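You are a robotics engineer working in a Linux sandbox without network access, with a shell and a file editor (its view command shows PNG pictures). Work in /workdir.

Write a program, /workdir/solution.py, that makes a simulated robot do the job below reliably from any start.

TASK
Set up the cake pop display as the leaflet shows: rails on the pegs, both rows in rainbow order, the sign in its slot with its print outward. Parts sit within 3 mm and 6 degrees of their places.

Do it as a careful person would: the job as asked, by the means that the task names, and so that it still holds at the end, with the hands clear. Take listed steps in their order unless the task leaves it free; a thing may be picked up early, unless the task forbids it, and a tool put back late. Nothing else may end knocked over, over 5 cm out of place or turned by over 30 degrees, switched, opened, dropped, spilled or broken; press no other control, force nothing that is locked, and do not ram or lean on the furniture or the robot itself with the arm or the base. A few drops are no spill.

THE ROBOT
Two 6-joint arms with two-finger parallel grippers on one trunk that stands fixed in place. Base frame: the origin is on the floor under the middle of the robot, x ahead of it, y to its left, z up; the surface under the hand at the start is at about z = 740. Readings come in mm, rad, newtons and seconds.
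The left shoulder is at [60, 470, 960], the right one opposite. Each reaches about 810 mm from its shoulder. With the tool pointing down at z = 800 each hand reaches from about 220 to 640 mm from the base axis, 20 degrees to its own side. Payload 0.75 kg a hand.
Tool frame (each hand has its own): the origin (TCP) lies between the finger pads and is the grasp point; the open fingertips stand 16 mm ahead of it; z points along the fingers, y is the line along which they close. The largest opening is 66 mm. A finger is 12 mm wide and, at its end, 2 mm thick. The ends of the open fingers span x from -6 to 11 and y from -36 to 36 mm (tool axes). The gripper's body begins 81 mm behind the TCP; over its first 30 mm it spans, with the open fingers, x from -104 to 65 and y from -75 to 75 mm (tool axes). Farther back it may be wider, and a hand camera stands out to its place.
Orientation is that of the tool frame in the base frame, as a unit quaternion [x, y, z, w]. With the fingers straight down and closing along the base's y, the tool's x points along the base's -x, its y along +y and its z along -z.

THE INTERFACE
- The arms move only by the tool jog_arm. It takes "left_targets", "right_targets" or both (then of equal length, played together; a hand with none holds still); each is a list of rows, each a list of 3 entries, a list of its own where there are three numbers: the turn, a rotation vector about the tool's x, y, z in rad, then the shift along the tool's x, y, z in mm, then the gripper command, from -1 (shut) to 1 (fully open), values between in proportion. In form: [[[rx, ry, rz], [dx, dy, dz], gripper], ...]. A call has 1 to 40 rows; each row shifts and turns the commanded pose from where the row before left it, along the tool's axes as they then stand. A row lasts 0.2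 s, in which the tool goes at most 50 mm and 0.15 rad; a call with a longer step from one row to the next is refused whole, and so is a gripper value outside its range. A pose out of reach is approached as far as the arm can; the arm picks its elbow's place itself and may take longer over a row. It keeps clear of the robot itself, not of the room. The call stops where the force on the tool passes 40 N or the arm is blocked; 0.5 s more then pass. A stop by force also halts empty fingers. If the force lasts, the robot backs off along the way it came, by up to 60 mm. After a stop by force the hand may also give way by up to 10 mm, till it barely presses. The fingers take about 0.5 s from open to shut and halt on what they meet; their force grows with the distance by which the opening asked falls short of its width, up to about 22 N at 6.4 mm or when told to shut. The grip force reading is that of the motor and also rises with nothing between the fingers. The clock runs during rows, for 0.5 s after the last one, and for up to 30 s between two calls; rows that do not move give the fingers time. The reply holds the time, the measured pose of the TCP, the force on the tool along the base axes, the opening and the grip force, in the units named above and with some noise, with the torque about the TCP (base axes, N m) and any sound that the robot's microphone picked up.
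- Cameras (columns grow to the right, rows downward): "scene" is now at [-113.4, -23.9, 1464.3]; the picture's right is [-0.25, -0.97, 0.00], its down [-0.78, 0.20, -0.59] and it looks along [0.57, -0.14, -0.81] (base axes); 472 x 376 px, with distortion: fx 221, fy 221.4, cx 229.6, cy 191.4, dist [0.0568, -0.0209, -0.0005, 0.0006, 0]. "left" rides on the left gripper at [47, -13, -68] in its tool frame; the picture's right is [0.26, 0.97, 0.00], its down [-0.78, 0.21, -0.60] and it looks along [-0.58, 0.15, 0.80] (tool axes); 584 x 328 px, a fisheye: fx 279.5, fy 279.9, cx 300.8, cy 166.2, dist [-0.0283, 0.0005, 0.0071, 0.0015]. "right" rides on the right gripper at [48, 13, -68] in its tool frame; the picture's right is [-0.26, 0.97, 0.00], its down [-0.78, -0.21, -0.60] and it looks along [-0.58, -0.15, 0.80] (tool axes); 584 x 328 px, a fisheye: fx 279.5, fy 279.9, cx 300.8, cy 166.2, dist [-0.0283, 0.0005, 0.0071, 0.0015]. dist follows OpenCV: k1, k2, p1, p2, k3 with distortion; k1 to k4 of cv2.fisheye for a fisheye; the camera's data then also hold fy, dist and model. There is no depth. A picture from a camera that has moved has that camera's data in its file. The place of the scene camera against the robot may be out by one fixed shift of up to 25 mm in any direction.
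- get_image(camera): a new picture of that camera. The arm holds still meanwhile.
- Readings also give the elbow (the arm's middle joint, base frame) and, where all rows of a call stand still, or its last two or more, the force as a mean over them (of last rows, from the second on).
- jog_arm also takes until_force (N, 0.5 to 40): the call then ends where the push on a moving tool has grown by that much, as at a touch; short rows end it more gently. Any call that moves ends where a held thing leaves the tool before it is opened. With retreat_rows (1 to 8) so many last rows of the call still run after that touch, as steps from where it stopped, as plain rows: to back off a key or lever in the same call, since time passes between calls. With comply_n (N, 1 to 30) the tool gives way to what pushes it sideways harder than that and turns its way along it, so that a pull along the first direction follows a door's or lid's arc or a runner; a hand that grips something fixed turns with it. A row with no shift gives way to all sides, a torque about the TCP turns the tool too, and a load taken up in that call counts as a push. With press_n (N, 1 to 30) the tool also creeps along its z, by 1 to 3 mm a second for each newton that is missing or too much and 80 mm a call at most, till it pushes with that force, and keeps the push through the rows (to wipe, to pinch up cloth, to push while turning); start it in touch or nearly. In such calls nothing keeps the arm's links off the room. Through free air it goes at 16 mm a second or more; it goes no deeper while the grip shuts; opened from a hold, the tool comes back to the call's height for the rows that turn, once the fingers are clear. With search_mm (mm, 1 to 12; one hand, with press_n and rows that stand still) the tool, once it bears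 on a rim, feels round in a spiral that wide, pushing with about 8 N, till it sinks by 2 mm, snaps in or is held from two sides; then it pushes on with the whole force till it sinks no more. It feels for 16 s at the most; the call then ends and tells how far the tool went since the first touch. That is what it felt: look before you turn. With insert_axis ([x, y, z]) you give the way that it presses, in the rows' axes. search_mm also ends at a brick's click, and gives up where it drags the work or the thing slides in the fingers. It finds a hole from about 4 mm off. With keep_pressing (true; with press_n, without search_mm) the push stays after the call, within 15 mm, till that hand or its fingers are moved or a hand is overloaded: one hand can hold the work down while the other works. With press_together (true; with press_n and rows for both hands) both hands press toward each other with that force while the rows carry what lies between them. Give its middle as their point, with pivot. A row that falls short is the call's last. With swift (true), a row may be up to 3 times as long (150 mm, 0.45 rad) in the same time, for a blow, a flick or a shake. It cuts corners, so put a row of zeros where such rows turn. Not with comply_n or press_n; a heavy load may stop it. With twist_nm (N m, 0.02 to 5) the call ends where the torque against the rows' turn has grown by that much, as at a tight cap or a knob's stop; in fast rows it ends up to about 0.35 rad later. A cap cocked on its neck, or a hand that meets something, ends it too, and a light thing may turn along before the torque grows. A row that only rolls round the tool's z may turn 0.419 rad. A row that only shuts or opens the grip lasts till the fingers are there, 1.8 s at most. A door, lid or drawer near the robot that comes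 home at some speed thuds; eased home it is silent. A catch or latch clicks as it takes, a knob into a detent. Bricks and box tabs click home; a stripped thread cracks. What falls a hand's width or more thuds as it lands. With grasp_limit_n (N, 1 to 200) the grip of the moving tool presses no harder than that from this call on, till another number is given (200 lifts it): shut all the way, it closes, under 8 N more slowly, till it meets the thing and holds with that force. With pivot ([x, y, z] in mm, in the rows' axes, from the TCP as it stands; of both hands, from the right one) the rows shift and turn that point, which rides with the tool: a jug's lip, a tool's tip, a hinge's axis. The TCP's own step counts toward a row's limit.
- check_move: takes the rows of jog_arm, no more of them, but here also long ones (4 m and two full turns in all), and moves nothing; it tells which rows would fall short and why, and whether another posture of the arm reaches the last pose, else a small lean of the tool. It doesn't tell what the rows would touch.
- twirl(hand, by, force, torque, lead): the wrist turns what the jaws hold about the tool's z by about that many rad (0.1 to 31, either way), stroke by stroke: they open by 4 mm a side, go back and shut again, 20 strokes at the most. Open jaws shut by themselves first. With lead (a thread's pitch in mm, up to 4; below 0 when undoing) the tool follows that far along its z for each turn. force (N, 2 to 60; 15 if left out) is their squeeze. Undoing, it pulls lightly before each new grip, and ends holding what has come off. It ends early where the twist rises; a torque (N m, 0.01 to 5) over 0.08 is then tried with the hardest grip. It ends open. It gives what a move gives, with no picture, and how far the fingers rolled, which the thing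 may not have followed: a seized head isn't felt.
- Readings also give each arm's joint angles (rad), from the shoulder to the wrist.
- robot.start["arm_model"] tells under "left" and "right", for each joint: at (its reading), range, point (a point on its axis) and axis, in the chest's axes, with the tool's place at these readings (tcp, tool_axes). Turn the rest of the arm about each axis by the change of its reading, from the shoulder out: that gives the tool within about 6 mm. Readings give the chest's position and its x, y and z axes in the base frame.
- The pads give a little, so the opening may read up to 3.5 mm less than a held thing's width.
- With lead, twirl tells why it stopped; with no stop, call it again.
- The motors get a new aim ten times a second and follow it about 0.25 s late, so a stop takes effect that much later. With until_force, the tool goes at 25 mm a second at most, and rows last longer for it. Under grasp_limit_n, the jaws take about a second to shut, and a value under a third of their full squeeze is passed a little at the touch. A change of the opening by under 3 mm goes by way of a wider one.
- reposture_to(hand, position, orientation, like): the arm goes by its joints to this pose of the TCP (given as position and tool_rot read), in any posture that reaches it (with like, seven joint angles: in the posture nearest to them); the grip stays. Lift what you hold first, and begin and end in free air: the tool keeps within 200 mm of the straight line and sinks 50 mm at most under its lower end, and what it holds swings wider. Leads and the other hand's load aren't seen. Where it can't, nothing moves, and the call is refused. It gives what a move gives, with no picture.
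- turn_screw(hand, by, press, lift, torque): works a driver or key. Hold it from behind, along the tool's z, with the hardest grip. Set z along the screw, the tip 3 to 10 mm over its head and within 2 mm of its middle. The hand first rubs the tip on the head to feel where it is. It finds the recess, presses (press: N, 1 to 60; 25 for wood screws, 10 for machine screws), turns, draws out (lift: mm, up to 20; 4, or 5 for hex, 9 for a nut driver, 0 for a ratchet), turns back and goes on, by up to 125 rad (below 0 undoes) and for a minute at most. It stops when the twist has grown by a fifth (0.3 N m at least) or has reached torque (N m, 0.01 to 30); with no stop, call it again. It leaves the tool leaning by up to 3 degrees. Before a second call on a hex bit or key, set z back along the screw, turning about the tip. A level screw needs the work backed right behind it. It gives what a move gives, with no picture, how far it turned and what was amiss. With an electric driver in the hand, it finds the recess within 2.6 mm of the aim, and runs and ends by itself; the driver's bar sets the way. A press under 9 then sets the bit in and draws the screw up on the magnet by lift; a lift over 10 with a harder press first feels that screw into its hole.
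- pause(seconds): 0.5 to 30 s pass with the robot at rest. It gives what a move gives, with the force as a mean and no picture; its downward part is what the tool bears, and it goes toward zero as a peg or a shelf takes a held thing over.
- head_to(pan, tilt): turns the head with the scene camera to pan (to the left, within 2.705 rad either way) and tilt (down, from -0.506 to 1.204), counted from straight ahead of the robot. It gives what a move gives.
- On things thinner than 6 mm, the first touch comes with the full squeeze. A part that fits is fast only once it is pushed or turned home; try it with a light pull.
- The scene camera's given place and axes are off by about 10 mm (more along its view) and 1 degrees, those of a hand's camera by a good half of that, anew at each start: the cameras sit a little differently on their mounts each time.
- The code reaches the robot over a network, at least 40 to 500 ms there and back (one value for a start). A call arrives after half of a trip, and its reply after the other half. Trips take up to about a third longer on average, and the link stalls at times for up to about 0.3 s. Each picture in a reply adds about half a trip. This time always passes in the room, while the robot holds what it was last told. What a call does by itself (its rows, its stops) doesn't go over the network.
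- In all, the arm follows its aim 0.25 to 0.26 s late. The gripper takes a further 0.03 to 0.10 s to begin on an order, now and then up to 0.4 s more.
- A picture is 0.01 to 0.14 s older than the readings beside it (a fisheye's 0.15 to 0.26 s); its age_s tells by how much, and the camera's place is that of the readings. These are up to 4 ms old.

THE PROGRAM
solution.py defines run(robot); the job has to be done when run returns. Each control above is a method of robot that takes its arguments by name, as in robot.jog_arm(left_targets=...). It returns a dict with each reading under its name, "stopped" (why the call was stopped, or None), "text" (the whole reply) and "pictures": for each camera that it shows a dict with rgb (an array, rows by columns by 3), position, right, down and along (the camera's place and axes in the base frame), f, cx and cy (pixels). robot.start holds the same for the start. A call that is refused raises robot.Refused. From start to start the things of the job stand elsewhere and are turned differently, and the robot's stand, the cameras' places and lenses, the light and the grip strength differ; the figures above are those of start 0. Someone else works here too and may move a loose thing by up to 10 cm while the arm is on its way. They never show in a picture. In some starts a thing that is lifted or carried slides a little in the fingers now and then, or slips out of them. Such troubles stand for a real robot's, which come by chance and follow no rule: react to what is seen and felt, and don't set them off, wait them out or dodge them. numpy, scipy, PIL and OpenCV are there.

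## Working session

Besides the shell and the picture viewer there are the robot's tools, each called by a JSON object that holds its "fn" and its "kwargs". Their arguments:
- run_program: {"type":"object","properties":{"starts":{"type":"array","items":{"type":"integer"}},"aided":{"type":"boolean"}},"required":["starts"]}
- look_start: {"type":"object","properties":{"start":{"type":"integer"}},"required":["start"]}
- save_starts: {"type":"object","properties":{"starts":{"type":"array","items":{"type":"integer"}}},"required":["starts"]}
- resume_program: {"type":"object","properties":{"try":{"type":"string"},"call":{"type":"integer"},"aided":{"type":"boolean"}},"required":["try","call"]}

Start 0 reads:
t: 0.0
left_position: [339.8, 93.7, 1012.6]
left_tool_rot: [0.002, 1.0, 0.007, -0.004]
left_force: [0.4, -0.7, 0.2]
left_moment: [-0.05, -0.01, 0.0]
left_finger_gap: 65.9
left_gripper_force: 0.0
left_joint angles: [0.932, 0.403, 0.0, 1.169, 0.0, 1.587, 0.929]
left_elbow: [162.9, 331.9, 1213.1]
right_position: [411.9, -305.1, 1036.2]
right_tool_rot: [-0.002, 1.0, -0.004, -0.007]
right_force: [0.0, 0.6, -1.0]
right_moment: [-0.01, -0.02, -0.01]
right_finger_gap: 65.9
right_gripper_force: 0.1
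right_joint angles: [0.438, 0.11, 0.0, 1.511, 0.0, 1.534, 0.435]
right_elbow: [143.9, -431.2, 1252.1]
chest position: [0.0, -0.2, 959.9]
chest axes: [[1.0, 0.0, 0.0], [0.0, 1.0, 0.0], [0.0, 0.0, 1.0]]
head pan, tilt: [-0.25, 0.944]
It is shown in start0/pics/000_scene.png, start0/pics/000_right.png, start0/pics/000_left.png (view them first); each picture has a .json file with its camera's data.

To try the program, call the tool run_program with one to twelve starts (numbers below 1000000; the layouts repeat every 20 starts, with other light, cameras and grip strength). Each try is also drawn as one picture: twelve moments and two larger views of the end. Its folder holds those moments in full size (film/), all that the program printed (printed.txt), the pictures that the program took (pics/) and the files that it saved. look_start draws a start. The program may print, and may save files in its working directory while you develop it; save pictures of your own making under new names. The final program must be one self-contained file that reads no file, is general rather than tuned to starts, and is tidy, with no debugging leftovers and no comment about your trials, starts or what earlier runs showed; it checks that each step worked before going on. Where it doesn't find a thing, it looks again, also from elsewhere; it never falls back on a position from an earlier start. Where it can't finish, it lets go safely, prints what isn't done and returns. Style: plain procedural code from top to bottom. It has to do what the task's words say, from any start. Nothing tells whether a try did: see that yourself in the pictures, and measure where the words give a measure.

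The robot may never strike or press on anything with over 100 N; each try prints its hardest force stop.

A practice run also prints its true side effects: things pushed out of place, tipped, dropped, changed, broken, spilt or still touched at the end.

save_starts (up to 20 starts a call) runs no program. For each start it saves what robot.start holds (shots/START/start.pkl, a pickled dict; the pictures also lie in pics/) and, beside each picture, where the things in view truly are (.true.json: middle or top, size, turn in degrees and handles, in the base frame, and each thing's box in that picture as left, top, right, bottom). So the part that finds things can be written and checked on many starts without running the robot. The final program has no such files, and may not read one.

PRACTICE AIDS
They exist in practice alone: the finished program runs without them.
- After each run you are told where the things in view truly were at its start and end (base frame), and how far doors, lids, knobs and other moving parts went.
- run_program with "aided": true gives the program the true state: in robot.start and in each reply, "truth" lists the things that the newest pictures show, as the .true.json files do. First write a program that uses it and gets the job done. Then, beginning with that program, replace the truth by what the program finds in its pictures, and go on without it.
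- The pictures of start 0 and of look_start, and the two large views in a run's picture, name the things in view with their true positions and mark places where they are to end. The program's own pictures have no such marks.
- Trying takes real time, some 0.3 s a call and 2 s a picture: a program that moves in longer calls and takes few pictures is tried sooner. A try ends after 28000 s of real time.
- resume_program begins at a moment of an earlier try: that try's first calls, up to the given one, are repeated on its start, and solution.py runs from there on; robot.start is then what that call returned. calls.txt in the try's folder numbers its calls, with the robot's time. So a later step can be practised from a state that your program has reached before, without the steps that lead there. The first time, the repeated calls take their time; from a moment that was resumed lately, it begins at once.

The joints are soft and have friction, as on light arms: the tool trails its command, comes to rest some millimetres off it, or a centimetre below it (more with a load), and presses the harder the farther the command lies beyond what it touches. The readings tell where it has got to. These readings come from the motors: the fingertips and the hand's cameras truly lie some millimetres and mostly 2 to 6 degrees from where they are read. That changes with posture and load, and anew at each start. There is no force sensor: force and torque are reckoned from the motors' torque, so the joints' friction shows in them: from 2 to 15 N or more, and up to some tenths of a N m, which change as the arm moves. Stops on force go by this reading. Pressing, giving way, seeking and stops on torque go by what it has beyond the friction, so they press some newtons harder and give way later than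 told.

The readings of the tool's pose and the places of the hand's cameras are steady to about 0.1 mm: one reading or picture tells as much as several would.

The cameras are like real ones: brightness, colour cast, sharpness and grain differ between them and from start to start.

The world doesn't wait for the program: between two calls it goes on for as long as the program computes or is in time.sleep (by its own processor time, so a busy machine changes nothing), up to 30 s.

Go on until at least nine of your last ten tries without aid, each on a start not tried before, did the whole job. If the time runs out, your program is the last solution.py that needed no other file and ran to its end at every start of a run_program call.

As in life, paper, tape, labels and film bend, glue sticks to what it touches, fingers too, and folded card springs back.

```bash
cd /workdir && ls -laR . | head -50 && cat start0/pics/*.json; nproc; free -g; python3 -c "import cv2, scipy, numpy; print(cv2.__version__, scipy.__version__, numpy.__version__)"
```

```text
.:
total 16
drwxr-xr-x  4 agent agent 4096 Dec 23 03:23 .
drwxr-xr-x 22 root  root  4096 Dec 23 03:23 ..
drwxr-xr-x  2 agent agent 4096 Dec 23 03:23 pics
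drwxr-xr-x  3 agent agent 4096 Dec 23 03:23 start0

./pics:
total 8
drwxr-xr-x 2 agent agent 4096 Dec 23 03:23 .
drwxr-xr-x 4 agent agent 4096 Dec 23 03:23 ..

./start0:
total 12
drwxr-xr-x 3 agent agent 4096 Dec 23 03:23 .
drwxr-xr-x 4 agent agent 4096 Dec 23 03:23 ..
drwxr-xr-x 2 agent agent 4096 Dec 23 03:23 pics

./start0/pics:
total 812
drwxr-xr-x 2 agent agent   4096 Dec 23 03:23 .
drwxr-xr-x 3 agent agent   4096 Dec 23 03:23 ..
-rw-r--r-- 1 agent agent    270 Jan  1  1970 000_left.json
-rw-r--r-- 1 agent agent 272232 Jan  1  1970 000_left.png
-rw-r--r-- 1 agent agent    274 Jan  1  1970 000_right.json
-rw-r--r-- 1 agent agent 289351 Jan  1  1970 000_right.png
-rw-r--r-- 1 agent agent    276 Jan  1  1970 000_scene.json
-rw-r--r-- 1 agent agent 245603 Jan  1  1970 000_scene.png
{"position": [293.4, 79.9, 1080.1], "right": [-0.2505, 0.968, 0.0147], "down": [0.7821, 0.1934, 0.5924], "along": [0.5706, 0.1599, -0.8055], "f": 279.5, "cx": 300.8, "cy": 166.2, "fy": 279.9, "dist": [-0.0283, 0.0005, 0.0071, 0.0015], "model": "fisheye", "age_s": 0.243}{"position": [365.8, -290.1, 1105.1], "right": [0.2556, 0.9668, -0.0107], "down": [0.784, -0.2008, 0.5875], "along": [0.5657, -0.1585, -0.8092], "f": 279.5, "cx": 300.8, "cy": 166.2, "fy": 279.9, "dist": [-0.0283, 0.0005, 0.0071, 0.0015], "model": "fisheye", "age_s": 0.164}{"position": [-113.4, -23.9, 1464.3], "right": [-0.2471, -0.969, 0.0], "down": [-0.7847, 0.2001, -0.5866], "along": [0.5685, -0.1449, -0.8098], "f": 221.0, "cx": 229.6, "cy": 191.4, "fy": 221.4, "dist": [0.0568, -0.0209, -0.0005, 0.0006, 0], "model": "radial", "age_s": 0.038}2
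               total        used        free      shared  buff/cache   available
Mem:               3           0           3           0           0           3
Swap:              0           0           0
4.12.0 1.16.1 2.3.5
```

View /workdir/start0/pics/000_scene.png

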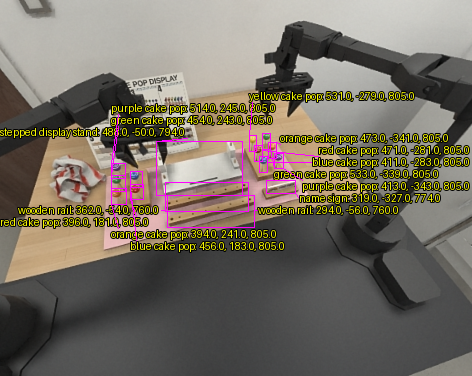

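View /workdir/start0/pics/000_right.png

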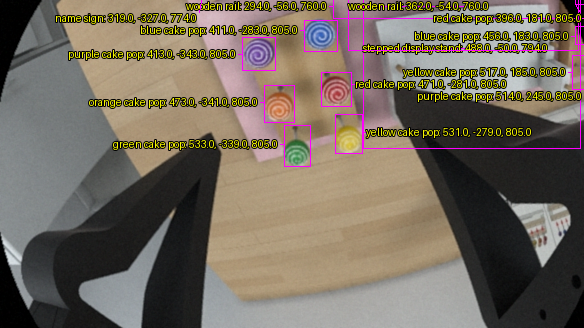

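View /workdir/start0/pics/000_left.png

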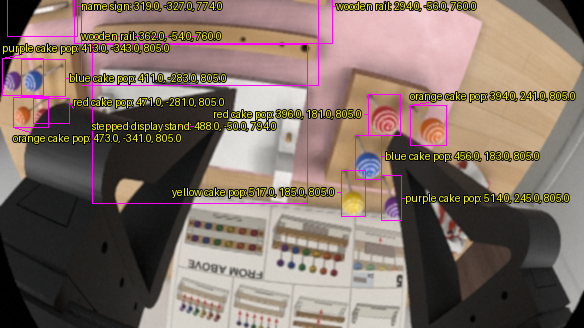

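{"fn": "save_starts", "kwargs": {"starts": [0,1,2,3,4,5,6,7,8,9,10,11,12,13,14,15,16,17,18,19]}}

```text
shots/0: start.pkl, pics/000_scene.true.json, pics/000_right.true.json, pics/000_left.true.json
shots/1: start.pkl, pics/000_scene.true.json, pics/000_right.true.json, pics/000_left.true.json
shots/2: start.pkl, pics/000_scene.true.json, pics/000_right.true.json, pics/000_left.true.json
shots/3: start.pkl, pics/000_scene.true.json, pics/000_right.true.json, pics/000_left.true.json
shots/4: start.pkl, pics/000_scene.true.json, pics/000_right.true.json, pics/000_left.true.json
shots/5: start.pkl, pics/000_scene.true.json, pics/000_right.true.json, pics/000_left.true.json
shots/6: start.pkl, pics/000_scene.true.json, pics/000_right.true.json, pics/000_left.true.json
shots/7: start.pkl, pics/000_scene.true.json, pics/000_right.true.json, pics/000_left.true.json
shots/8: start.pkl, pics/000_scene.true.json, pics/000_right.true.json, pics/000_left.true.json
shots/9: start.pkl, pics/000_scene.true.json, pics/000_right.true.json, pics/000_left.true.json
shots/10: start.pkl, pics/000_scene.true.json, pics/000_right.true.json, pics/000_left.true.json
shots/11: start.pkl, pics/000_scene.true.json, pics/000_right.true.json, pics/000_left.true.json
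shots/12: start.pkl, pics/000_scene.true.json, pics/000_right.true.json, pics/000_left.true.json
shots/13: start.pkl, pics/000_scene.true.json, pics/000_right.true.json, pics/000_left.true.json
shots/14: start.pkl, pics/000_scene.true.json, pics/000_right.true.json, pics/000_left.true.json
shots/15: start.pkl, pics/000_scene.true.json, pics/000_right.true.json, pics/000_left.true.json
shots/16: start.pkl, pics/000_scene.true.json, pics/000_right.true.json, pics/000_left.true.json
shots/17: start.pkl, pics/000_scene.true.json, pics/000_right.true.json, pics/000_left.true.json
shots/18: start.pkl, pics/000_scene.true.json, pics/000_right.true.json, pics/000_left.true.json
shots/19: start.pkl, pics/000_scene.true.json, pics/000_right.true.json, pics/000_left.true.json
```

{"fn": "look_start", "kwargs": {"start": 1}}

```text
t: 0.0
left_position: [347.1, 58.7, 972.9]
left_tool_rot: [0.003, 1.0, 0.007, -0.004]
left_force: [0.1, -0.2, -0.4]
left_moment: [0.01, 0.02, 0.02]
left_finger_gap: 66.0
left_gripper_force: 0.1
left_joint angles: [0.962, 0.541, 0.0, 1.077, 0.0, 1.541, 0.955]
left_elbow: [177.0, 302.0, 1186.9]
right_position: [373.8, -185.1, 1017.2]
right_tool_rot: [-0.002, 1.0, -0.006, -0.005]
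right_force: [-0.7, 0.6, 0.1]
right_moment: [0.03, -0.02, 0.01]
right_finger_gap: 66.0
right_gripper_force: 0.1
right_joint angles: [0.737, 0.234, 0.0, 1.407, 0.0, 1.517, 0.733]
right_elbow: [155.0, -384.0, 1238.2]
chest position: [0.0, -0.0, 959.8]
chest axes: [[1.0, 0.0004, 0.0], [-0.0004, 1.0, 0.0], [0.0, 0.0, 1.0]]
head pan, tilt: [-0.052, 0.871]
pictures: runs/002_start1/pics/000_scene.png, runs/002_start1/pics/000_right.png, runs/002_start1/pics/000_left.png
```

```bash
cd /workdir && ls shots/0 shots/0/pics; cat shots/0/pics/000_scene.true.json; python3 -c "
import pickle
d=pickle.load(open('shots/0/start.pkl','rb'))
for k,v in d.items():
    if k=='pictures':
        for c,p in v.items(): print(c,{a:(b if a!='rgb' else b.shape) for a,b in p.items()})
    else: print(k,repr(v))
"
```

```text
shots/0:
pics
start.pkl

shots/0/pics:
000_left.json
000_left.png
000_left.true.json
000_right.json
000_right.png
000_right.true.json
000_scene.json
000_scene.png
000_scene.true.json
{"time_s": 0.0, "things": [{"name": "stepped display stand", "centre": [488.0, -50.0, 794.0], "size": [310.0, 144.0, 92.0], "yaw": -88.0, "tilt": 0, "foot_top_z": [748.0, 840.0], "box": [156, 141, 242, 195]}, {"name": "wooden rail", "centre": [362.0, -54.0, 760.0], "size": [310.0, 28.0, 25.0], "yaw": -88.0, "tilt": 0, "foot_top_z": [748.0, 773.0], "box": [165, 182, 248, 211]}, {"name": "wooden rail", "centre": [294.0, -56.0, 760.0], "size": [310.0, 28.0, 25.0], "yaw": -88.0, "tilt": 0, "foot_top_z": [748.0, 773.0], "box": [167, 195, 254, 227]}, {"name": "red cake pop", "centre": [396.0, 181.0, 805.0], "size": [30.0, 28.0, 103.0], "yaw": -88.0, "tilt": 2, "foot_top_z": [753.0, 857.0], "box": [130, 184, 143, 199]}, {"name": "orange cake pop", "centre": [394.0, 241.0, 805.0], "size": [30.0, 28.0, 103.0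], "yaw": -88.0, "tilt": 2, "foot_top_z": [753.0, 857.0], "box": [111, 188, 126, 204]}, {"name": "yellow cake pop", "centre": [517.0, 185.0, 805.0], "size": [30.0, 28.0, 103.0], "yaw": -88.0, "tilt": 2, "foot_top_z": [753.0, 857.0]}, {"name": "green cake pop", "centre": [454.0, 243.0, 805.0], "size": [30.0, 28.0, 103.0], "yaw": -88.0, "tilt": 2, "foot_top_z": [753.0, 857.0], "box": [111, 175, 125, 191]}, {"name": "blue cake pop", "centre": [456.0, 183.0, 805.0], "size": [30.0, 28.0, 103.0], "yaw": -88.0, "tilt": 2, "foot_top_z": [753.0, 857.0], "box": [130, 171, 142, 187]}, {"name": "purple cake pop", "centre": [514.0, 245.0, 805.0], "size": [30.0, 28.0, 103.0], "yaw": -88.0, "tilt": 2, "foot_top_z": [753.0, 857.0], "box": [111, 163, 125, 178]}, {"name": "red cake pop", "centre": [471.0, -281.0, 805.0], "size": [30.0, 28.0, 103.0], "yaw": -88.0, "tilt": 2, "foot_top_z": [753.0, 857.0], "box": [254, 145, 262, 161]}, {"name": "orange cake pop", "centre": [473.0, -341.0, 805.0], "size": [30.0, 28.0, 103.0], "yaw": -88.0, "tilt": 2, "foot_top_z": [753.0, 857.0], "box": [268, 142, 276, 158]}, {"name": "yellow cake pop", "centre": [531.0, -279.0, 805.0], "size": [30.0, 28.0, 103.0], "yaw": -88.0, "tilt": 3, "foot_top_z": [753.0, 857.0], "box": [249, 135, 256, 151]}, {"name": "green cake pop", "centre": [533.0, -339.0, 805.0], "size": [30.0, 28.0, 103.0], "yaw": -88.0, "tilt": 2, "foot_top_z": [753.0, 857.0], "box": [262, 133, 270, 149]}, {"name": "blue cake pop", "centre": [411.0, -283.0, 805.0], "size": [30.0, 28.0, 103.0], "yaw": -88.0, "tilt": 2, "foot_top_z": [753.0, 857.0], "box": [259, 156, 267, 172]}, {"name": "purple cake pop", "centre": [413.0, -343.0, 805.0], "size": [30.0, 28.0, 103.0], "yaw": -88.0, "tilt": 2, "foot_top_z": [753.0, 857.0], "box": [274, 153, 283, 168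]}, {"name": "name sign", "centre": [319.0, -327.0, 774.0], "size": [110.0, 6.0, 42.0], "yaw": -88.0, "tilt": 0, "foot_top_z": [753.0, 795.0], "box": [266, 180, 295, 193]}]}stopped None
text 't: 0.0\nleft_position: [339.8, 93.7, 1012.6]\nleft_tool_rot: [0.002, 1.0, 0.007, -0.004]\nleft_force: [0.4, -0.7, 0.2]\nleft_moment: [-0.05, -0.01, 0.0]\nleft_finger_gap: 65.9\nleft_gripper_force: 0.0\nleft_joint angles: [0.932, 0.403, 0.0, 1.169, 0.0, 1.587, 0.929]\nleft_elbow: [162.9, 331.9, 1213.1]\nright_position: [411.9, -305.1, 1036.2]\nright_tool_rot: [-0.002, 1.0, -0.004, -0.007]\nright_force: [0.0, 0.6, -1.0]\nright_moment: [-0.01, -0.02, -0.01]\nright_finger_gap: 65.9\nright_gripper_force: 0.1\nright_joint angles: [0.438, 0.11, 0.0, 1.511, 0.0, 1.534, 0.435]\nright_elbow: [143.9, -431.2, 1252.1]\nchest position: [0.0, -0.2, 959.9]\nchest axes: [[1.0, 0.0, 0.0], [0.0, 1.0, 0.0], [0.0, 0.0, 1.0]]\nhead pan, tilt: [-0.25, 0.944]'
t 0.0
left_position [339.8, 93.7, 1012.6]
left_tool_rot [0.002, 1.0, 0.007, -0.004]
left_force [0.4, -0.7, 0.2]
left_moment [-0.05, -0.01, 0.0]
left_finger_gap 65.9
left_gripper_force 0.0
left_joint angles [0.932, 0.403, 0.0, 1.169, 0.0, 1.587, 0.929]
left_elbow [162.9, 331.9, 1213.1]
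right_position [411.9, -305.1, 1036.2]
right_tool_rot [-0.002, 1.0, -0.004, -0.007]
right_force [0.0, 0.6, -1.0]
right_moment [-0.01, -0.02, -0.01]
right_finger_gap 65.9
right_gripper_force 0.1
right_joint angles [0.438, 0.11, 0.0, 1.511, 0.0, 1.534, 0.435]
right_elbow [143.9, -431.2, 1252.1]
chest position [0.0, -0.2, 959.9]
chest axes [[1.0, 0.0, 0.0], [0.0, 1.0, 0.0], [0.0, 0.0, 1.0]]
head pan, tilt [-0.25, 0.944]
scene {'position': array([-113.4,  -23.9, 1464.3]), 'right': array([-0.2471, -0.969 ,  0.    ]), 'down': array([-0.7847,  0.2001, -0.5866]), 'along': array([ 0.5685, -0.1449, -0.8098]), 'f': 221.0, 'cx': 229.6, 'cy': 191.4, 'fy': 221.4, 'dist': array([ 0.0568, -0.0209, -0.0005,  0.0006,  0.    ]), 'model': 'radial', 'age_s': 0.038, 'rgb': (376, 472, 3)}
right {'position': array([ 365.8, -290.1, 1105.1]), 'right': array([ 0.2556,  0.9668, -0.0107]), 'down': array([ 0.784 , -0.2008,  0.5875]), 'along': array([ 0.5657, -0.1585, -0.8092]), 'f': 279.5, 'cx': 300.8, 'cy': 166.2, 'fy': 279.9, 'dist': array([-0.0283,  0.0005,  0.0071,  0.0015]), 'model': 'fisheye', 'age_s': 0.164, 'rgb': (328, 584, 3)}
left {'position': array([ 293.4,   79.9, 1080.1]), 'right': array([-0.2505,  0.968 ,  0.0147]), 'down': array([0.7821, 0.1934, 0.5924]), 'along': array([ 0.5706,  0.1599, -0.8055]), 'f': 279.5, 'cx': 300.8, 'cy': 166.2, 'fy': 279.9, 'dist': array([-0.0283,  0.0005,  0.0071,  0.0015]), 'model': 'fisheye', 'age_s': 0.243, 'rgb': (328, 584, 3)}
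arm_model {'left': {'at': [0.93166, 0.40265, 0.0, 1.16972, -0.00052, 1.58581, 0.92799], 'range': [[-3.05433, 3.05433], [-1.81514, 1.22173], [0.0, 0.0], [0.03491, 3.10669], [-3.05433, 3.05433], [-1.8326, 2.19911], [-3.05433, 3.05433]], 'point': [[60.0, 470.0, -48.1], [60.0, 470.0, 0.0], [60.0, 470.0, 0.0], [162.8, 331.7, 252.7], [282.1, 171.2, 252.4], [341.8, 90.9, 252.2], [340.8, 92.3, 147.5]], 'axis': [[0.0, 0.0, -1.0], [0.8026, 0.5966, 0.0], [0.0, 0.0, 0.0], [0.8026, 0.5966, 0.0], [-0.5966, 0.8026, 0.0015], [0.8026, 0.5966, 0.0005], [0.0095, -0.0136, 0.9999]], 'slides': [False, False, False, False, False, False, False], 'tcp': [339.9, 93.6, 52.5], 'tool_axes': [[-1.0, 0.0028, 0.0087], [0.0029, 0.9999, 0.0135], [-0.0087, 0.0136, -0.9999]]}, 'right': {'at': [0.4386, 0.11083, 0.0, 1.51198, 0.0, 1.53484, 0.43511], 'range': [[-3.05433, 3.05433], [-1.81514, 1.22173], [0.0, 0.0], [0.03491, 3.10669], [-3.05433, 3.05433], [-1.8326, 2.19911], [-3.05433, 3.05433]], 'point': [[60.0, -470.0, -48.0], [60.0, -470.0, 0.0], [60.0, -470.0, 0.0], [143.6, -430.8, 291.6], [324.4, -345.9, 281.2], [414.8, -303.5, 276.0], [413.3, -304.2, 171.2]], 'axis': [[0.0, 0.0, 1.0], [-0.4247, 0.9053, 0.0], [0.0, 0.0, 0.0], [-0.4247, 0.9053, 0.0], [0.9041, 0.4242, -0.052], [-0.4247, 0.9053, 0.0], [-0.0146, -0.0069, -0.9999]], 'slides': [False, False, False, False, False, False, False], 'tcp': [412.0, -304.9, 76.3], 'tool_axes': [[-0.9999, -0.0028, 0.0138], [-0.0029, 1.0, -0.0068], [-0.0138, -0.0069, -0.9999]]}}
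```

```bash
cd /workdir && mkdir -p tmp && python3 -c "
import cv2
for s in [0,1]:
  for c in ['scene','left','right']:
    im=cv2.imread(f'shots/{s}/pics/000_{c}.png')
    cv2.imwrite(f'tmp/s{s}_{c}.png',cv2.resize(im,None,fx=3 if c=='scene' else 2.5,fy=3 if c=='scene' else 2.5,interpolation=cv2.INTER_CUBIC))
"
```

```text
(no output)
```

View /workdir/tmp/s0_scene.png

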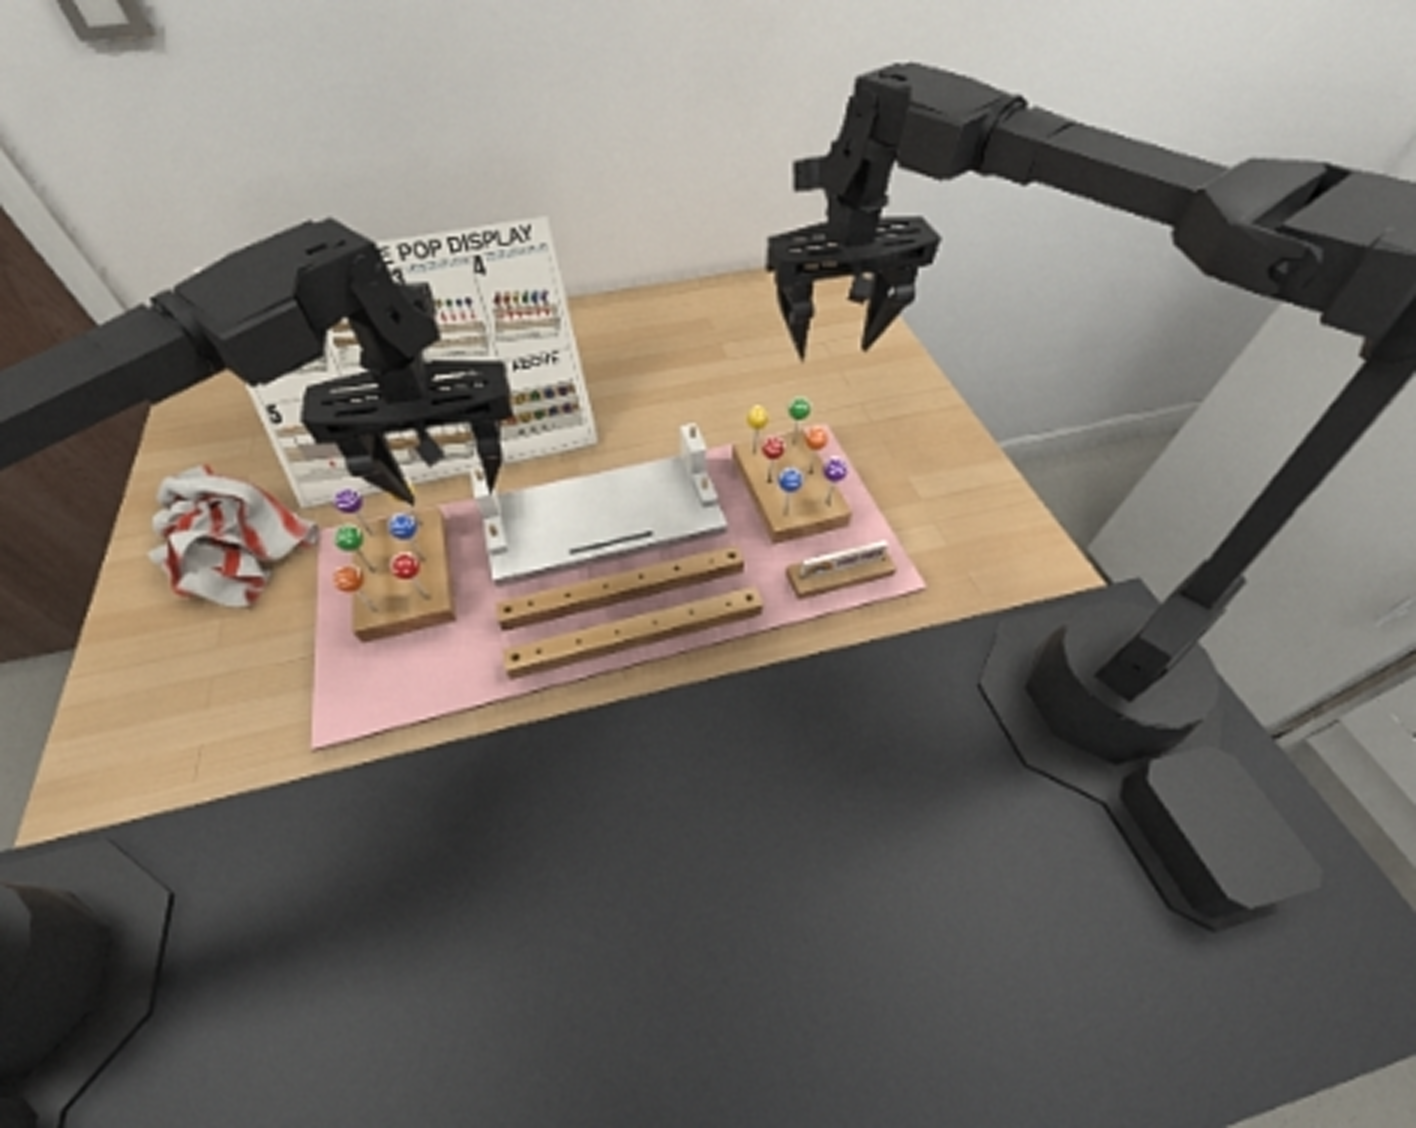

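View /workdir/tmp/s0_left.png

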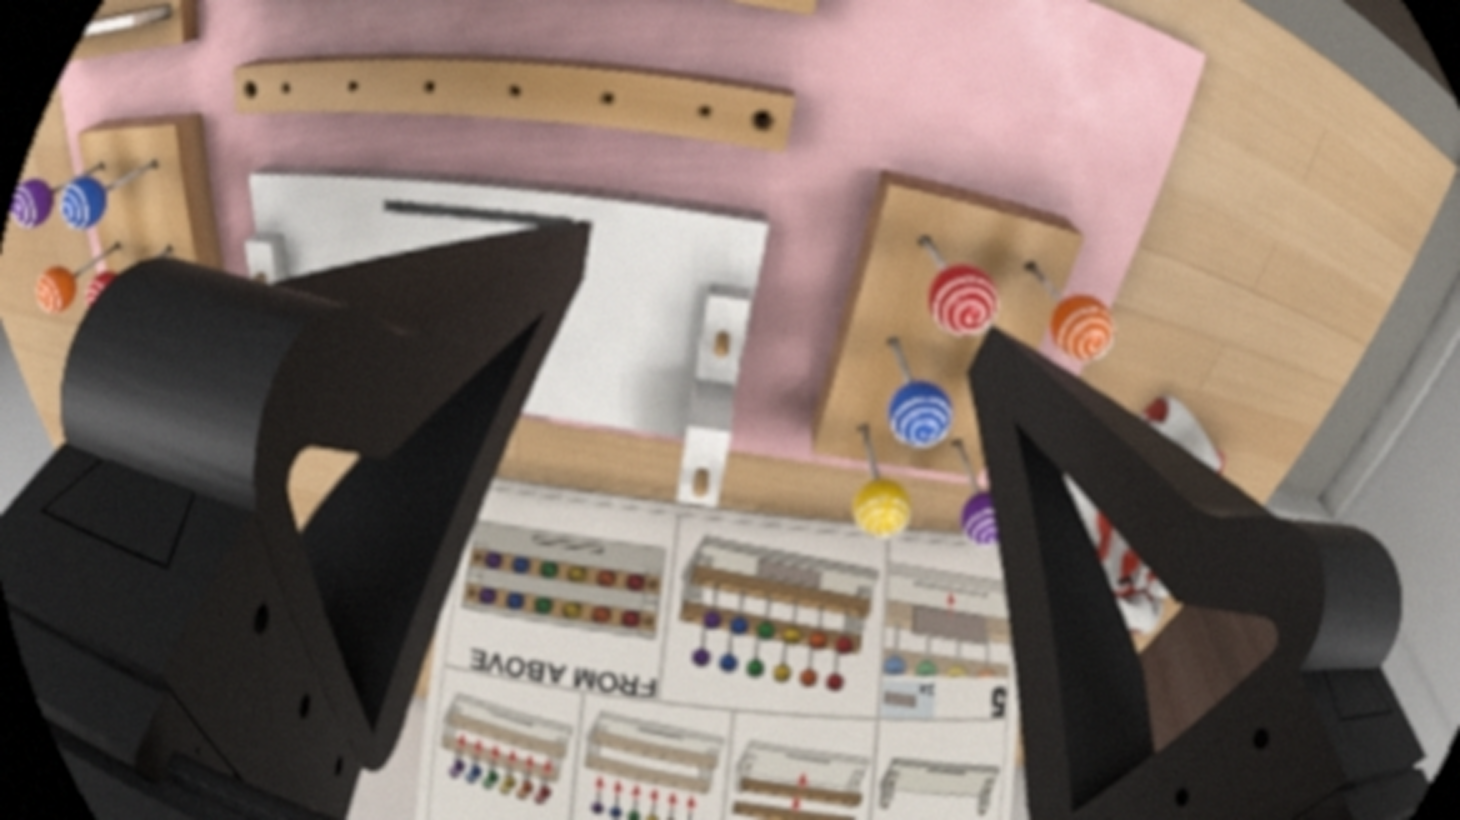

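```bash
cd /workdir && python3 -c "
import cv2, numpy as np
for k in range(2):
  rows=[]
  for r in range(4):
    row=[]
    for c in range(3):
        s=k*12+r*3+c
        im=cv2.imread(f'shots/{s}/pics/000_scene.png') if s<20 else np.zeros((376,472,3),np.uint8)
        im=im[50:290,40:400].copy()
        im=cv2.resize(im,None,fx=1.6,fy=1.6,interpolation=cv2.INTER_CUBIC)
        cv2.putText(im,str(s),(5,25),0,0.8,(0,0,255),2)
        row.append(im)
    rows.append(np.hstack(row))
  cv2.imwrite(f'tmp/all{k}.png',np.vstack(rows))
"
python3 - <<'E'
import json,pickle
for s in range(20):
    t=json.load(open(f'/workdir/shots/{s}/pics/000_scene.true.json'))['things']
    d=pickle.load(open(f'/workdir/shots/{s}/start.pkl','rb'))
    print(s, d['chest position'], d['left_position'], d['right_position'], d['head pan, tilt'])
    for x in t:
        if 'pop' not in x['name']: print('    ',x['name'],x['centre'],x['size'],x['yaw'],x['foot_top_z'], {k:v for k,v in x.items() if k not in ('name','centre','size','yaw','tilt','foot_top_z','box')})
    print('    ',[(x['name'][:3],int(x['centre'][0]),int(x['centre'][1])) for x in t if 'pop' in x['name']], set(tuple(x['size']) for x in t if 'pop' in x['name']))
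E
```

```text
0 [0.0, -0.2, 959.9] [339.8, 93.7, 1012.6] [411.9, -305.1, 1036.2] [-0.25, 0.944]
     stepped display stand [488.0, -50.0, 794.0] [310.0, 144.0, 92.0] -88.0 [748.0, 840.0] {}
     wooden rail [362.0, -54.0, 760.0] [310.0, 28.0, 25.0] -88.0 [748.0, 773.0] {}
     wooden rail [294.0, -56.0, 760.0] [310.0, 28.0, 25.0] -88.0 [748.0, 773.0] {}
     name sign [319.0, -327.0, 774.0] [110.0, 6.0, 42.0] -88.0 [753.0, 795.0] {}
     [('red', 396, 181), ('ora', 394, 241), ('yel', 517, 185), ('gre', 454, 243), ('blu', 456, 183), ('pur', 514, 245), ('red', 471, -281), ('ora', 473, -341), ('yel', 531, -279), ('gre', 533, -339), ('blu', 411, -283), ('pur', 413, -343)] {(30.0, 28.0, 103.0)}
1 [0.0, -0.0, 959.8] [347.1, 58.7, 972.9] [373.8, -185.1, 1017.2] [-0.052, 0.871]
     stepped display stand [489.0, -30.0, 794.0] [310.0, 144.0, 92.0] -90.0 [748.0, 840.0] {}
     wooden rail [363.0, -30.0, 761.0] [310.0, 28.0, 25.0] -90.0 [748.0, 773.0] {}
     wooden rail [295.0, -30.0, 761.0] [310.0, 28.0, 25.0] -90.0 [748.0, 773.0] {}
     name sign [311.0, -302.0, 774.0] [110.0, 6.0, 42.0] -90.0 [753.0, 795.0] {}
     [('red', 408, 201), ('ora', 408, 263), ('yel', 528, 202), ('gre', 468, 261), ('blu', 468, 201), ('pur', 528, 261), ('red', 468, -261), ('ora', 468, -321), ('yel', 528, -261), ('gre', 528, -320), ('blu', 408, -261), ('pur', 408, -321)] {(30.0, 28.0, 103.0)}
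2 [-0.1, 0.1, 959.8] [336.8, 102.5, 973.4] [338.3, -245.1, 1101.4] [-0.11, 0.935]
     stepped display stand [495.0, -39.0, 794.0] [310.0, 144.0, 92.0] -90.0 [748.0, 840.0] {}
     wooden rail [369.0, -40.0, 761.0] [310.0, 28.0, 25.0] -90.0 [748.0, 773.0] {}
     wooden rail [301.0, -40.0, 761.0] [310.0, 28.0, 25.0] -90.0 [748.0, 773.0] {}
     name sign [319.0, -312.0, 774.0] [110.0, 6.0, 42.0] -90.0 [753.0, 795.0] {}
     [('red', 412, 194), ('ora', 412, 254), ('yel', 532, 195), ('gre', 471, 253), ('blu', 472, 195), ('pur', 531, 253), ('red', 475, -269), ('ora', 476, -329), ('yel', 535, -269), ('gre', 536, -329), ('blu', 415, -270), ('pur', 416, -330)] {(30.0, 28.0, 103.0)}
3 [0.1, 0.2, 960.0] [343.7, 75.7, 1004.7] [436.3, -306.4, 1005.2] [-0.202, 0.901]
     stepped display stand [493.0, -53.0, 794.0] [310.0, 144.0, 92.0] -87.0 [748.0, 840.0] {}
     wooden rail [367.0, -59.0, 760.0] [310.0, 28.0, 25.0] -87.0 [748.0, 773.0] {}
     wooden rail [299.0, -62.0, 760.0] [310.0, 28.0, 25.0] -87.0 [748.0, 773.0] {}
     name sign [328.0, -333.0, 774.0] [110.0, 6.0, 42.0] -87.0 [753.0, 795.0] {}
     [('red', 398, 177), ('ora', 395, 236), ('yel', 518, 182), ('gre', 455, 239), ('blu', 458, 179), ('pur', 515, 242), ('red', 479, -284), ('ora', 482, -344), ('yel', 539, -281), ('gre', 542, -341), ('blu', 419, -287), ('pur', 422, -347)] {(30.0, 28.0, 103.0)}
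4 [0.2, -0.1, 959.9] [285.6, 37.2, 1040.5] [308.0, -172.4, 1082.5] [-0.068, 0.829]
     stepped display stand [494.0, -52.0, 794.0] [310.0, 144.0, 92.0] -88.0 [748.0, 840.0] {}
     wooden rail [368.0, -56.0, 760.0] [310.0, 28.0, 25.0] -88.0 [748.0, 773.0] {}
     wooden rail [300.0, -59.0, 760.0] [310.0, 28.0, 25.0] -88.0 [748.0, 773.0] {}
     name sign [325.0, -330.0, 774.0] [110.0, 6.0, 42.0] -88.0 [753.0, 795.0] {}
     [('red', 402, 178), ('ora', 400, 238), ('yel', 522, 182), ('gre', 460, 240), ('blu', 462, 180), ('pur', 520, 242), ('red', 477, -284), ('ora', 479, -344), ('yel', 537, -282), ('gre', 539, -342), ('blu', 417, -286), ('pur', 419, -345)] {(30.0, 28.0, 103.0)}
5 [0.1, 0.1, 959.7] [278.3, 75.5, 1050.4] [314.2, -160.8, 1092.9] [-0.279, 0.991]
     stepped display stand [489.0, -30.0, 794.0] [310.0, 144.0, 92.0] -90.0 [748.0, 840.0] {}
     wooden rail [363.0, -30.0, 761.0] [310.0, 28.0, 25.0] -90.0 [748.0, 773.0] {}
     wooden rail [295.0, -30.0, 761.0] [310.0, 28.0, 25.0] -90.0 [748.0, 773.0] {}
     name sign [311.0, -302.0, 774.0] [110.0, 6.0, 42.0] -90.0 [753.0, 795.0] {}
     [('red', 408, 201), ('ora', 408, 263), ('yel', 528, 202), ('gre', 468, 260), ('blu', 468, 200), ('pur', 528, 260), ('red', 468, -261), ('ora', 468, -321), ('yel', 528, -261), ('gre', 528, -321), ('blu', 408, -261), ('pur', 408, -321)] {(30.0, 28.0, 103.0)}
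6 [-0.2, 0.2, 959.9] [347.9, 52.7, 972.1] [381.6, -276.5, 1034.3] [-0.056, 1.035]
     stepped display stand [496.0, -34.0, 794.0] [310.0, 144.0, 92.0] -91.0 [748.0, 840.0] {}
     wooden rail [370.0, -33.0, 761.0] [310.0, 28.0, 25.0] -91.0 [748.0, 773.0] {}
     wooden rail [302.0, -32.0, 761.0] [310.0, 28.0, 25.0] -91.0 [748.0, 773.0] {}
     name sign [314.0, -304.0, 774.0] [110.0, 6.0, 42.0] -91.0 [753.0, 795.0] {}
     [('red', 418, 199), ('ora', 418, 260), ('yel', 538, 199), ('gre', 478, 257), ('blu', 478, 200), ('pur', 538, 256), ('red', 472, -264), ('ora', 471, -324), ('yel', 531, -266), ('gre', 531, -325), ('blu', 412, -264), ('pur', 411, -324)] {(30.0, 28.0, 103.0)}
7 [-0.1, 0.0, 959.8] [332.7, 118.0, 1044.4] [338.3, -245.1, 1061.4] [-0.091, 0.838]
     stepped display stand [489.0, -30.0, 794.0] [310.0, 144.0, 92.0] -90.0 [748.0, 840.0] {}
     wooden rail [363.0, -30.0, 761.0] [310.0, 28.0, 25.0] -90.0 [748.0, 773.0] {}
     wooden rail [295.0, -30.0, 761.0] [310.0, 28.0, 25.0] -90.0 [748.0, 773.0] {}
     name sign [311.0, -302.0, 774.0] [110.0, 6.0, 42.0] -90.0 [753.0, 795.0] {}
     [('red', 408, 201), ('ora', 408, 263), ('yel', 528, 202), ('gre', 468, 261), ('blu', 468, 201), ('pur', 528, 261), ('red', 468, -261), ('ora', 468, -321), ('yel', 528, -261), ('gre', 528, -320), ('blu', 408, -261), ('pur', 408, -321)] {(30.0, 28.0, 103.0)}
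8 [0.1, 0.2, 960.0] [345.4, 71.3, 1024.4] [311.2, -166.6, 1082.7] [-0.211, 1.084]
     stepped display stand [490.0, -35.0, 794.0] [310.0, 144.0, 92.0] -89.0 [748.0, 840.0] {}
     wooden rail [364.0, -38.0, 761.0] [310.0, 28.0, 25.0] -89.0 [748.0, 773.0] {}
     wooden rail [296.0, -39.0, 761.0] [310.0, 28.0, 25.0] -89.0 [748.0, 773.0] {}
     name sign [318.0, -311.0, 774.0] [110.0, 6.0, 42.0] -89.0 [753.0, 795.0] {}
     [('red', 403, 195), ('ora', 401, 255), ('yel', 523, 198), ('gre', 461, 255), ('blu', 463, 195), ('pur', 522, 257), ('red', 474, -266), ('ora', 475, -326), ('yel', 534, -265), ('gre', 535, -324), ('blu', 414, -267), ('pur', 415, -327)] {(30.0, 28.0, 103.0)}
9 [-0.2, 0.1, 960.0] [344.2, 76.3, 1031.7] [418.1, -252.6, 1018.2] [-0.175, 0.838]
     stepped display stand [489.0, -30.0, 794.0] [310.0, 144.0, 92.0] -90.0 [748.0, 840.0] {}
     wooden rail [363.0, -30.0, 761.0] [310.0, 28.0, 25.0] -90.0 [748.0, 773.0] {}
     wooden rail [295.0, -30.0, 761.0] [310.0, 28.0, 25.0] -90.0 [748.0, 773.0] {}
     name sign [311.0, -302.0, 774.0] [110.0, 6.0, 42.0] -90.0 [753.0, 795.0] {}
     [('red', 408, 201), ('ora', 408, 263), ('yel', 528, 202), ('gre', 468, 260), ('blu', 468, 200), ('pur', 528, 260), ('red', 468, -261), ('ora', 468, -321), ('yel', 528, -261), ('gre', 528, -321), ('blu', 408, -261), ('pur', 408, -321)] {(30.0, 28.0, 103.0)}
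10 [-0.1, 0.1, 960.0] [343.3, 80.1, 1021.6] [360.3, -209.5, 999.0] [-0.18, 0.737]
     stepped display stand [489.0, -30.0, 794.0] [310.0, 144.0, 92.0] -90.0 [748.0, 840.0] {}
     wooden rail [363.0, -30.0, 761.0] [310.0, 28.0, 25.0] -90.0 [748.0, 773.0] {}
     wooden rail [295.0, -30.0, 761.0] [310.0, 28.0, 25.0] -90.0 [748.0, 773.0] {}
     name sign [311.0, -302.0, 774.0] [110.0, 6.0, 42.0] -90.0 [753.0, 795.0] {}
     [('red', 408, 201), ('ora', 408, 263), ('yel', 528, 202), ('gre', 468, 260), ('blu', 468, 200), ('pur', 528, 260), ('red', 468, -261), ('ora', 468, -321), ('yel', 528, -261), ('gre', 528, -321), ('blu', 408, -261), ('pur', 408, -321)] {(30.0, 28.0, 103.0)}
11 [-0.1, 0.1, 959.8] [349.2, 47.0, 1018.7] [346.0, -234.2, 1049.6] [0.012, 0.958]
     stepped display stand [489.0, -48.0, 794.0] [310.0, 144.0, 92.0] -89.0 [748.0, 840.0] {}
     wooden rail [363.0, -49.0, 760.0] [310.0, 28.0, 25.0] -89.0 [748.0, 773.0] {}
     wooden rail [295.0, -50.0, 760.0] [310.0, 28.0, 25.0] -89.0 [748.0, 773.0] {}
     name sign [314.0, -322.0, 774.0] [110.0, 6.0, 42.0] -89.0 [753.0, 795.0] {}
     [('red', 402, 185), ('ora', 402, 245), ('yel', 523, 186), ('gre', 462, 245), ('blu', 462, 185), ('pur', 522, 246), ('red', 467, -278), ('ora', 468, -338), ('yel', 527, -278), ('gre', 528, -338), ('blu', 407, -279), ('pur', 408, -339)] {(30.0, 28.0, 103.0)}
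12 [0.1, -0.0, 960.1] [347.1, 60.5, 994.5] [368.7, -195.5, 1001.2] [-0.035, 0.969]
     stepped display stand [489.0, -30.0, 794.0] [310.0, 144.0, 92.0] -90.0 [748.0, 840.0] {}
     wooden rail [363.0, -30.0, 761.0] [310.0, 28.0, 25.0] -90.0 [748.0, 773.0] {}
     wooden rail [295.0, -30.0, 761.0] [310.0, 28.0, 25.0] -90.0 [748.0, 773.0] {}
     name sign [311.0, -302.0, 774.0] [110.0, 6.0, 42.0] -90.0 [753.0, 795.0] {}
     [('red', 408, 201), ('ora', 408, 262), ('yel', 528, 202), ('gre', 468, 260), ('blu', 468, 200), ('pur', 528, 260), ('red', 468, -261), ('ora', 468, -321), ('yel', 528, -261), ('gre', 528, -321), ('blu', 408, -261), ('pur', 408, -321)] {(30.0, 28.0, 103.0)}
13 [-0.1, 0.1, 960.0] [338.1, 100.0, 973.0] [311.4, -167.5, 1054.7] [0.061, 1.079]
     stepped display stand [489.0, -30.0, 794.0] [310.0, 144.0, 92.0] -90.0 [748.0, 840.0] {}
     wooden rail [363.0, -30.0, 761.0] [310.0, 28.0, 25.0] -90.0 [748.0, 773.0] {}
     wooden rail [295.0, -30.0, 761.0] [310.0, 28.0, 25.0] -90.0 [748.0, 773.0] {}
     name sign [311.0, -302.0, 774.0] [110.0, 6.0, 42.0] -90.0 [753.0, 795.0] {}
     [('red', 408, 201), ('ora', 408, 262), ('yel', 528, 201), ('gre', 468, 260), ('blu', 468, 200), ('pur', 528, 260), ('red', 468, -261), ('ora', 468, -321), ('yel', 528, -261), ('gre', 528, -321), ('blu', 408, -261), ('pur', 408, -321)] {(30.0, 28.0, 103.0)}
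14 [0.0, 0.0, 960.1] [336.5, 105.6, 1031.8] [407.8, -269.6, 1038.9] [0.068, 0.836]
     stepped display stand [489.0, -30.0, 794.0] [310.0, 144.0, 92.0] -90.0 [748.0, 840.0] {}
     wooden rail [363.0, -30.0, 761.0] [310.0, 28.0, 25.0] -90.0 [748.0, 773.0] {}
     wooden rail [295.0, -30.0, 761.0] [310.0, 28.0, 25.0] -90.0 [748.0, 773.0] {}
     name sign [311.0, -302.0, 774.0] [110.0, 6.0, 42.0] -90.0 [753.0, 795.0] {}
     [('red', 408, 201), ('ora', 408, 262), ('yel', 528, 202), ('gre', 468, 260), ('blu', 468, 200), ('pur', 528, 260), ('red', 468, -261), ('ora', 468, -321), ('yel', 528, -261), ('gre', 528, -321), ('blu', 408, -261), ('pur', 408, -321)] {(30.0, 28.0, 103.0)}
15 [0.1, -0.0, 960.1] [341.1, 88.9, 1014.0] [349.0, -229.6, 1037.9] [0.056, 0.778]
     stepped display stand [489.0, -30.0, 794.0] [310.0, 144.0, 92.0] -90.0 [748.0, 840.0] {}
     wooden rail [363.0, -30.0, 761.0] [310.0, 28.0, 25.0] -90.0 [748.0, 773.0] {}
     wooden rail [295.0, -30.0, 761.0] [310.0, 28.0, 25.0] -90.0 [748.0, 773.0] {}
     name sign [311.0, -302.0, 774.0] [110.0, 6.0, 42.0] -90.0 [753.0, 795.0] {}
     [('red', 408, 201), ('ora', 408, 263), ('yel', 528, 202), ('gre', 468, 261), ('blu', 468, 201), ('pur', 528, 261), ('red', 468, -261), ('ora', 468, -321), ('yel', 528, -261), ('gre', 528, -320), ('blu', 408, -261), ('pur', 408, -321)] {(30.0, 28.0, 103.0)}
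16 [-0.0, 0.1, 959.9] [342.9, 80.9, 1005.9] [403.1, -249.0, 1038.8] [-0.279, 1.089]
     stepped display stand [489.0, -30.0, 794.0] [310.0, 144.0, 92.0] -90.0 [748.0, 840.0] {}
     wooden rail [363.0, -30.0, 761.0] [310.0, 28.0, 25.0] -90.0 [748.0, 773.0] {}
     wooden rail [295.0, -30.0, 761.0] [310.0, 28.0, 25.0] -90.0 [748.0, 773.0] {}
     name sign [311.0, -302.0, 774.0] [110.0, 6.0, 42.0] -90.0 [753.0, 795.0] {}
     [('red', 408, 201), ('ora', 408, 262), ('yel', 528, 202), ('gre', 468, 260), ('blu', 468, 200), ('pur', 528, 260), ('red', 468, -261), ('ora', 468, -321), ('yel', 528, -261), ('gre', 528, -321), ('blu', 408, -261), ('pur', 408, -321)] {(30.0, 28.0, 103.0)}
17 [0.0, 0.0, 960.0] [347.6, 55.0, 972.0] [392.6, -286.4, 998.9] [0.079, 0.766]
     stepped display stand [496.0, -51.0, 794.0] [310.0, 144.0, 92.0] -89.0 [748.0, 840.0] {}
     wooden rail [370.0, -54.0, 760.0] [310.0, 28.0, 25.0] -89.0 [748.0, 773.0] {}
     wooden rail [302.0, -56.0, 760.0] [310.0, 28.0, 25.0] -89.0 [748.0, 773.0] {}
     name sign [324.0, -327.0, 774.0] [110.0, 6.0, 42.0] -89.0 [753.0, 795.0] {}
     [('red', 406, 180), ('ora', 405, 240), ('yel', 527, 183), ('gre', 465, 242), ('blu', 466, 182), ('pur', 525, 243), ('red', 477, -282), ('ora', 478, -342), ('yel', 537, -281), ('gre', 538, -341), ('blu', 417, -284), ('pur', 418, -344)] {(30.0, 28.0, 103.0)}
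18 [0.2, 0.0, 960.0] [347.0, 58.6, 972.7] [311.5, -166.2, 1043.0] [0.079, 1.009]
     stepped display stand [490.0, -37.0, 794.0] [310.0, 144.0, 92.0] -89.0 [748.0, 840.0] {}
     wooden rail [364.0, -40.0, 761.0] [310.0, 28.0, 25.0] -89.0 [748.0, 773.0] {}
     wooden rail [296.0, -41.0, 761.0] [310.0, 28.0, 25.0] -89.0 [748.0, 773.0] {}
     name sign [319.0, -313.0, 774.0] [110.0, 6.0, 42.0] -89.0 [753.0, 795.0] {}
     [('red', 403, 194), ('ora', 402, 253), ('yel', 523, 196), ('gre', 462, 253), ('blu', 463, 194), ('pur', 522, 254), ('red', 474, -268), ('ora', 476, -328), ('yel', 534, -267), ('gre', 536, -327), ('blu', 414, -269), ('pur', 416, -329)] {(30.0, 28.0, 103.0)}
19 [-0.0, -0.1, 960.0] [338.4, 98.9, 1007.7] [414.7, -276.4, 1002.8] [-0.166, 0.885]
     stepped display stand [489.0, -30.0, 794.0] [310.0, 144.0, 92.0] -90.0 [748.0, 840.0] {}
     wooden rail [363.0, -30.0, 761.0] [310.0, 28.0, 25.0] -90.0 [748.0, 773.0] {}
     wooden rail [295.0, -30.0, 761.0] [310.0, 28.0, 25.0] -90.0 [748.0, 773.0] {}
     name sign [311.0, -302.0, 774.0] [110.0, 6.0, 42.0] -90.0 [753.0, 795.0] {}
     [('red', 408, 201), ('ora', 408, 263), ('yel', 528, 202), ('gre', 468, 260), ('blu', 468, 200), ('pur', 528, 260), ('red', 468, -261), ('ora', 468, -321), ('yel', 528, -261), ('gre', 528, -321), ('blu', 408, -261), ('pur', 408, -321)] {(30.0, 28.0, 103.0)}
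```

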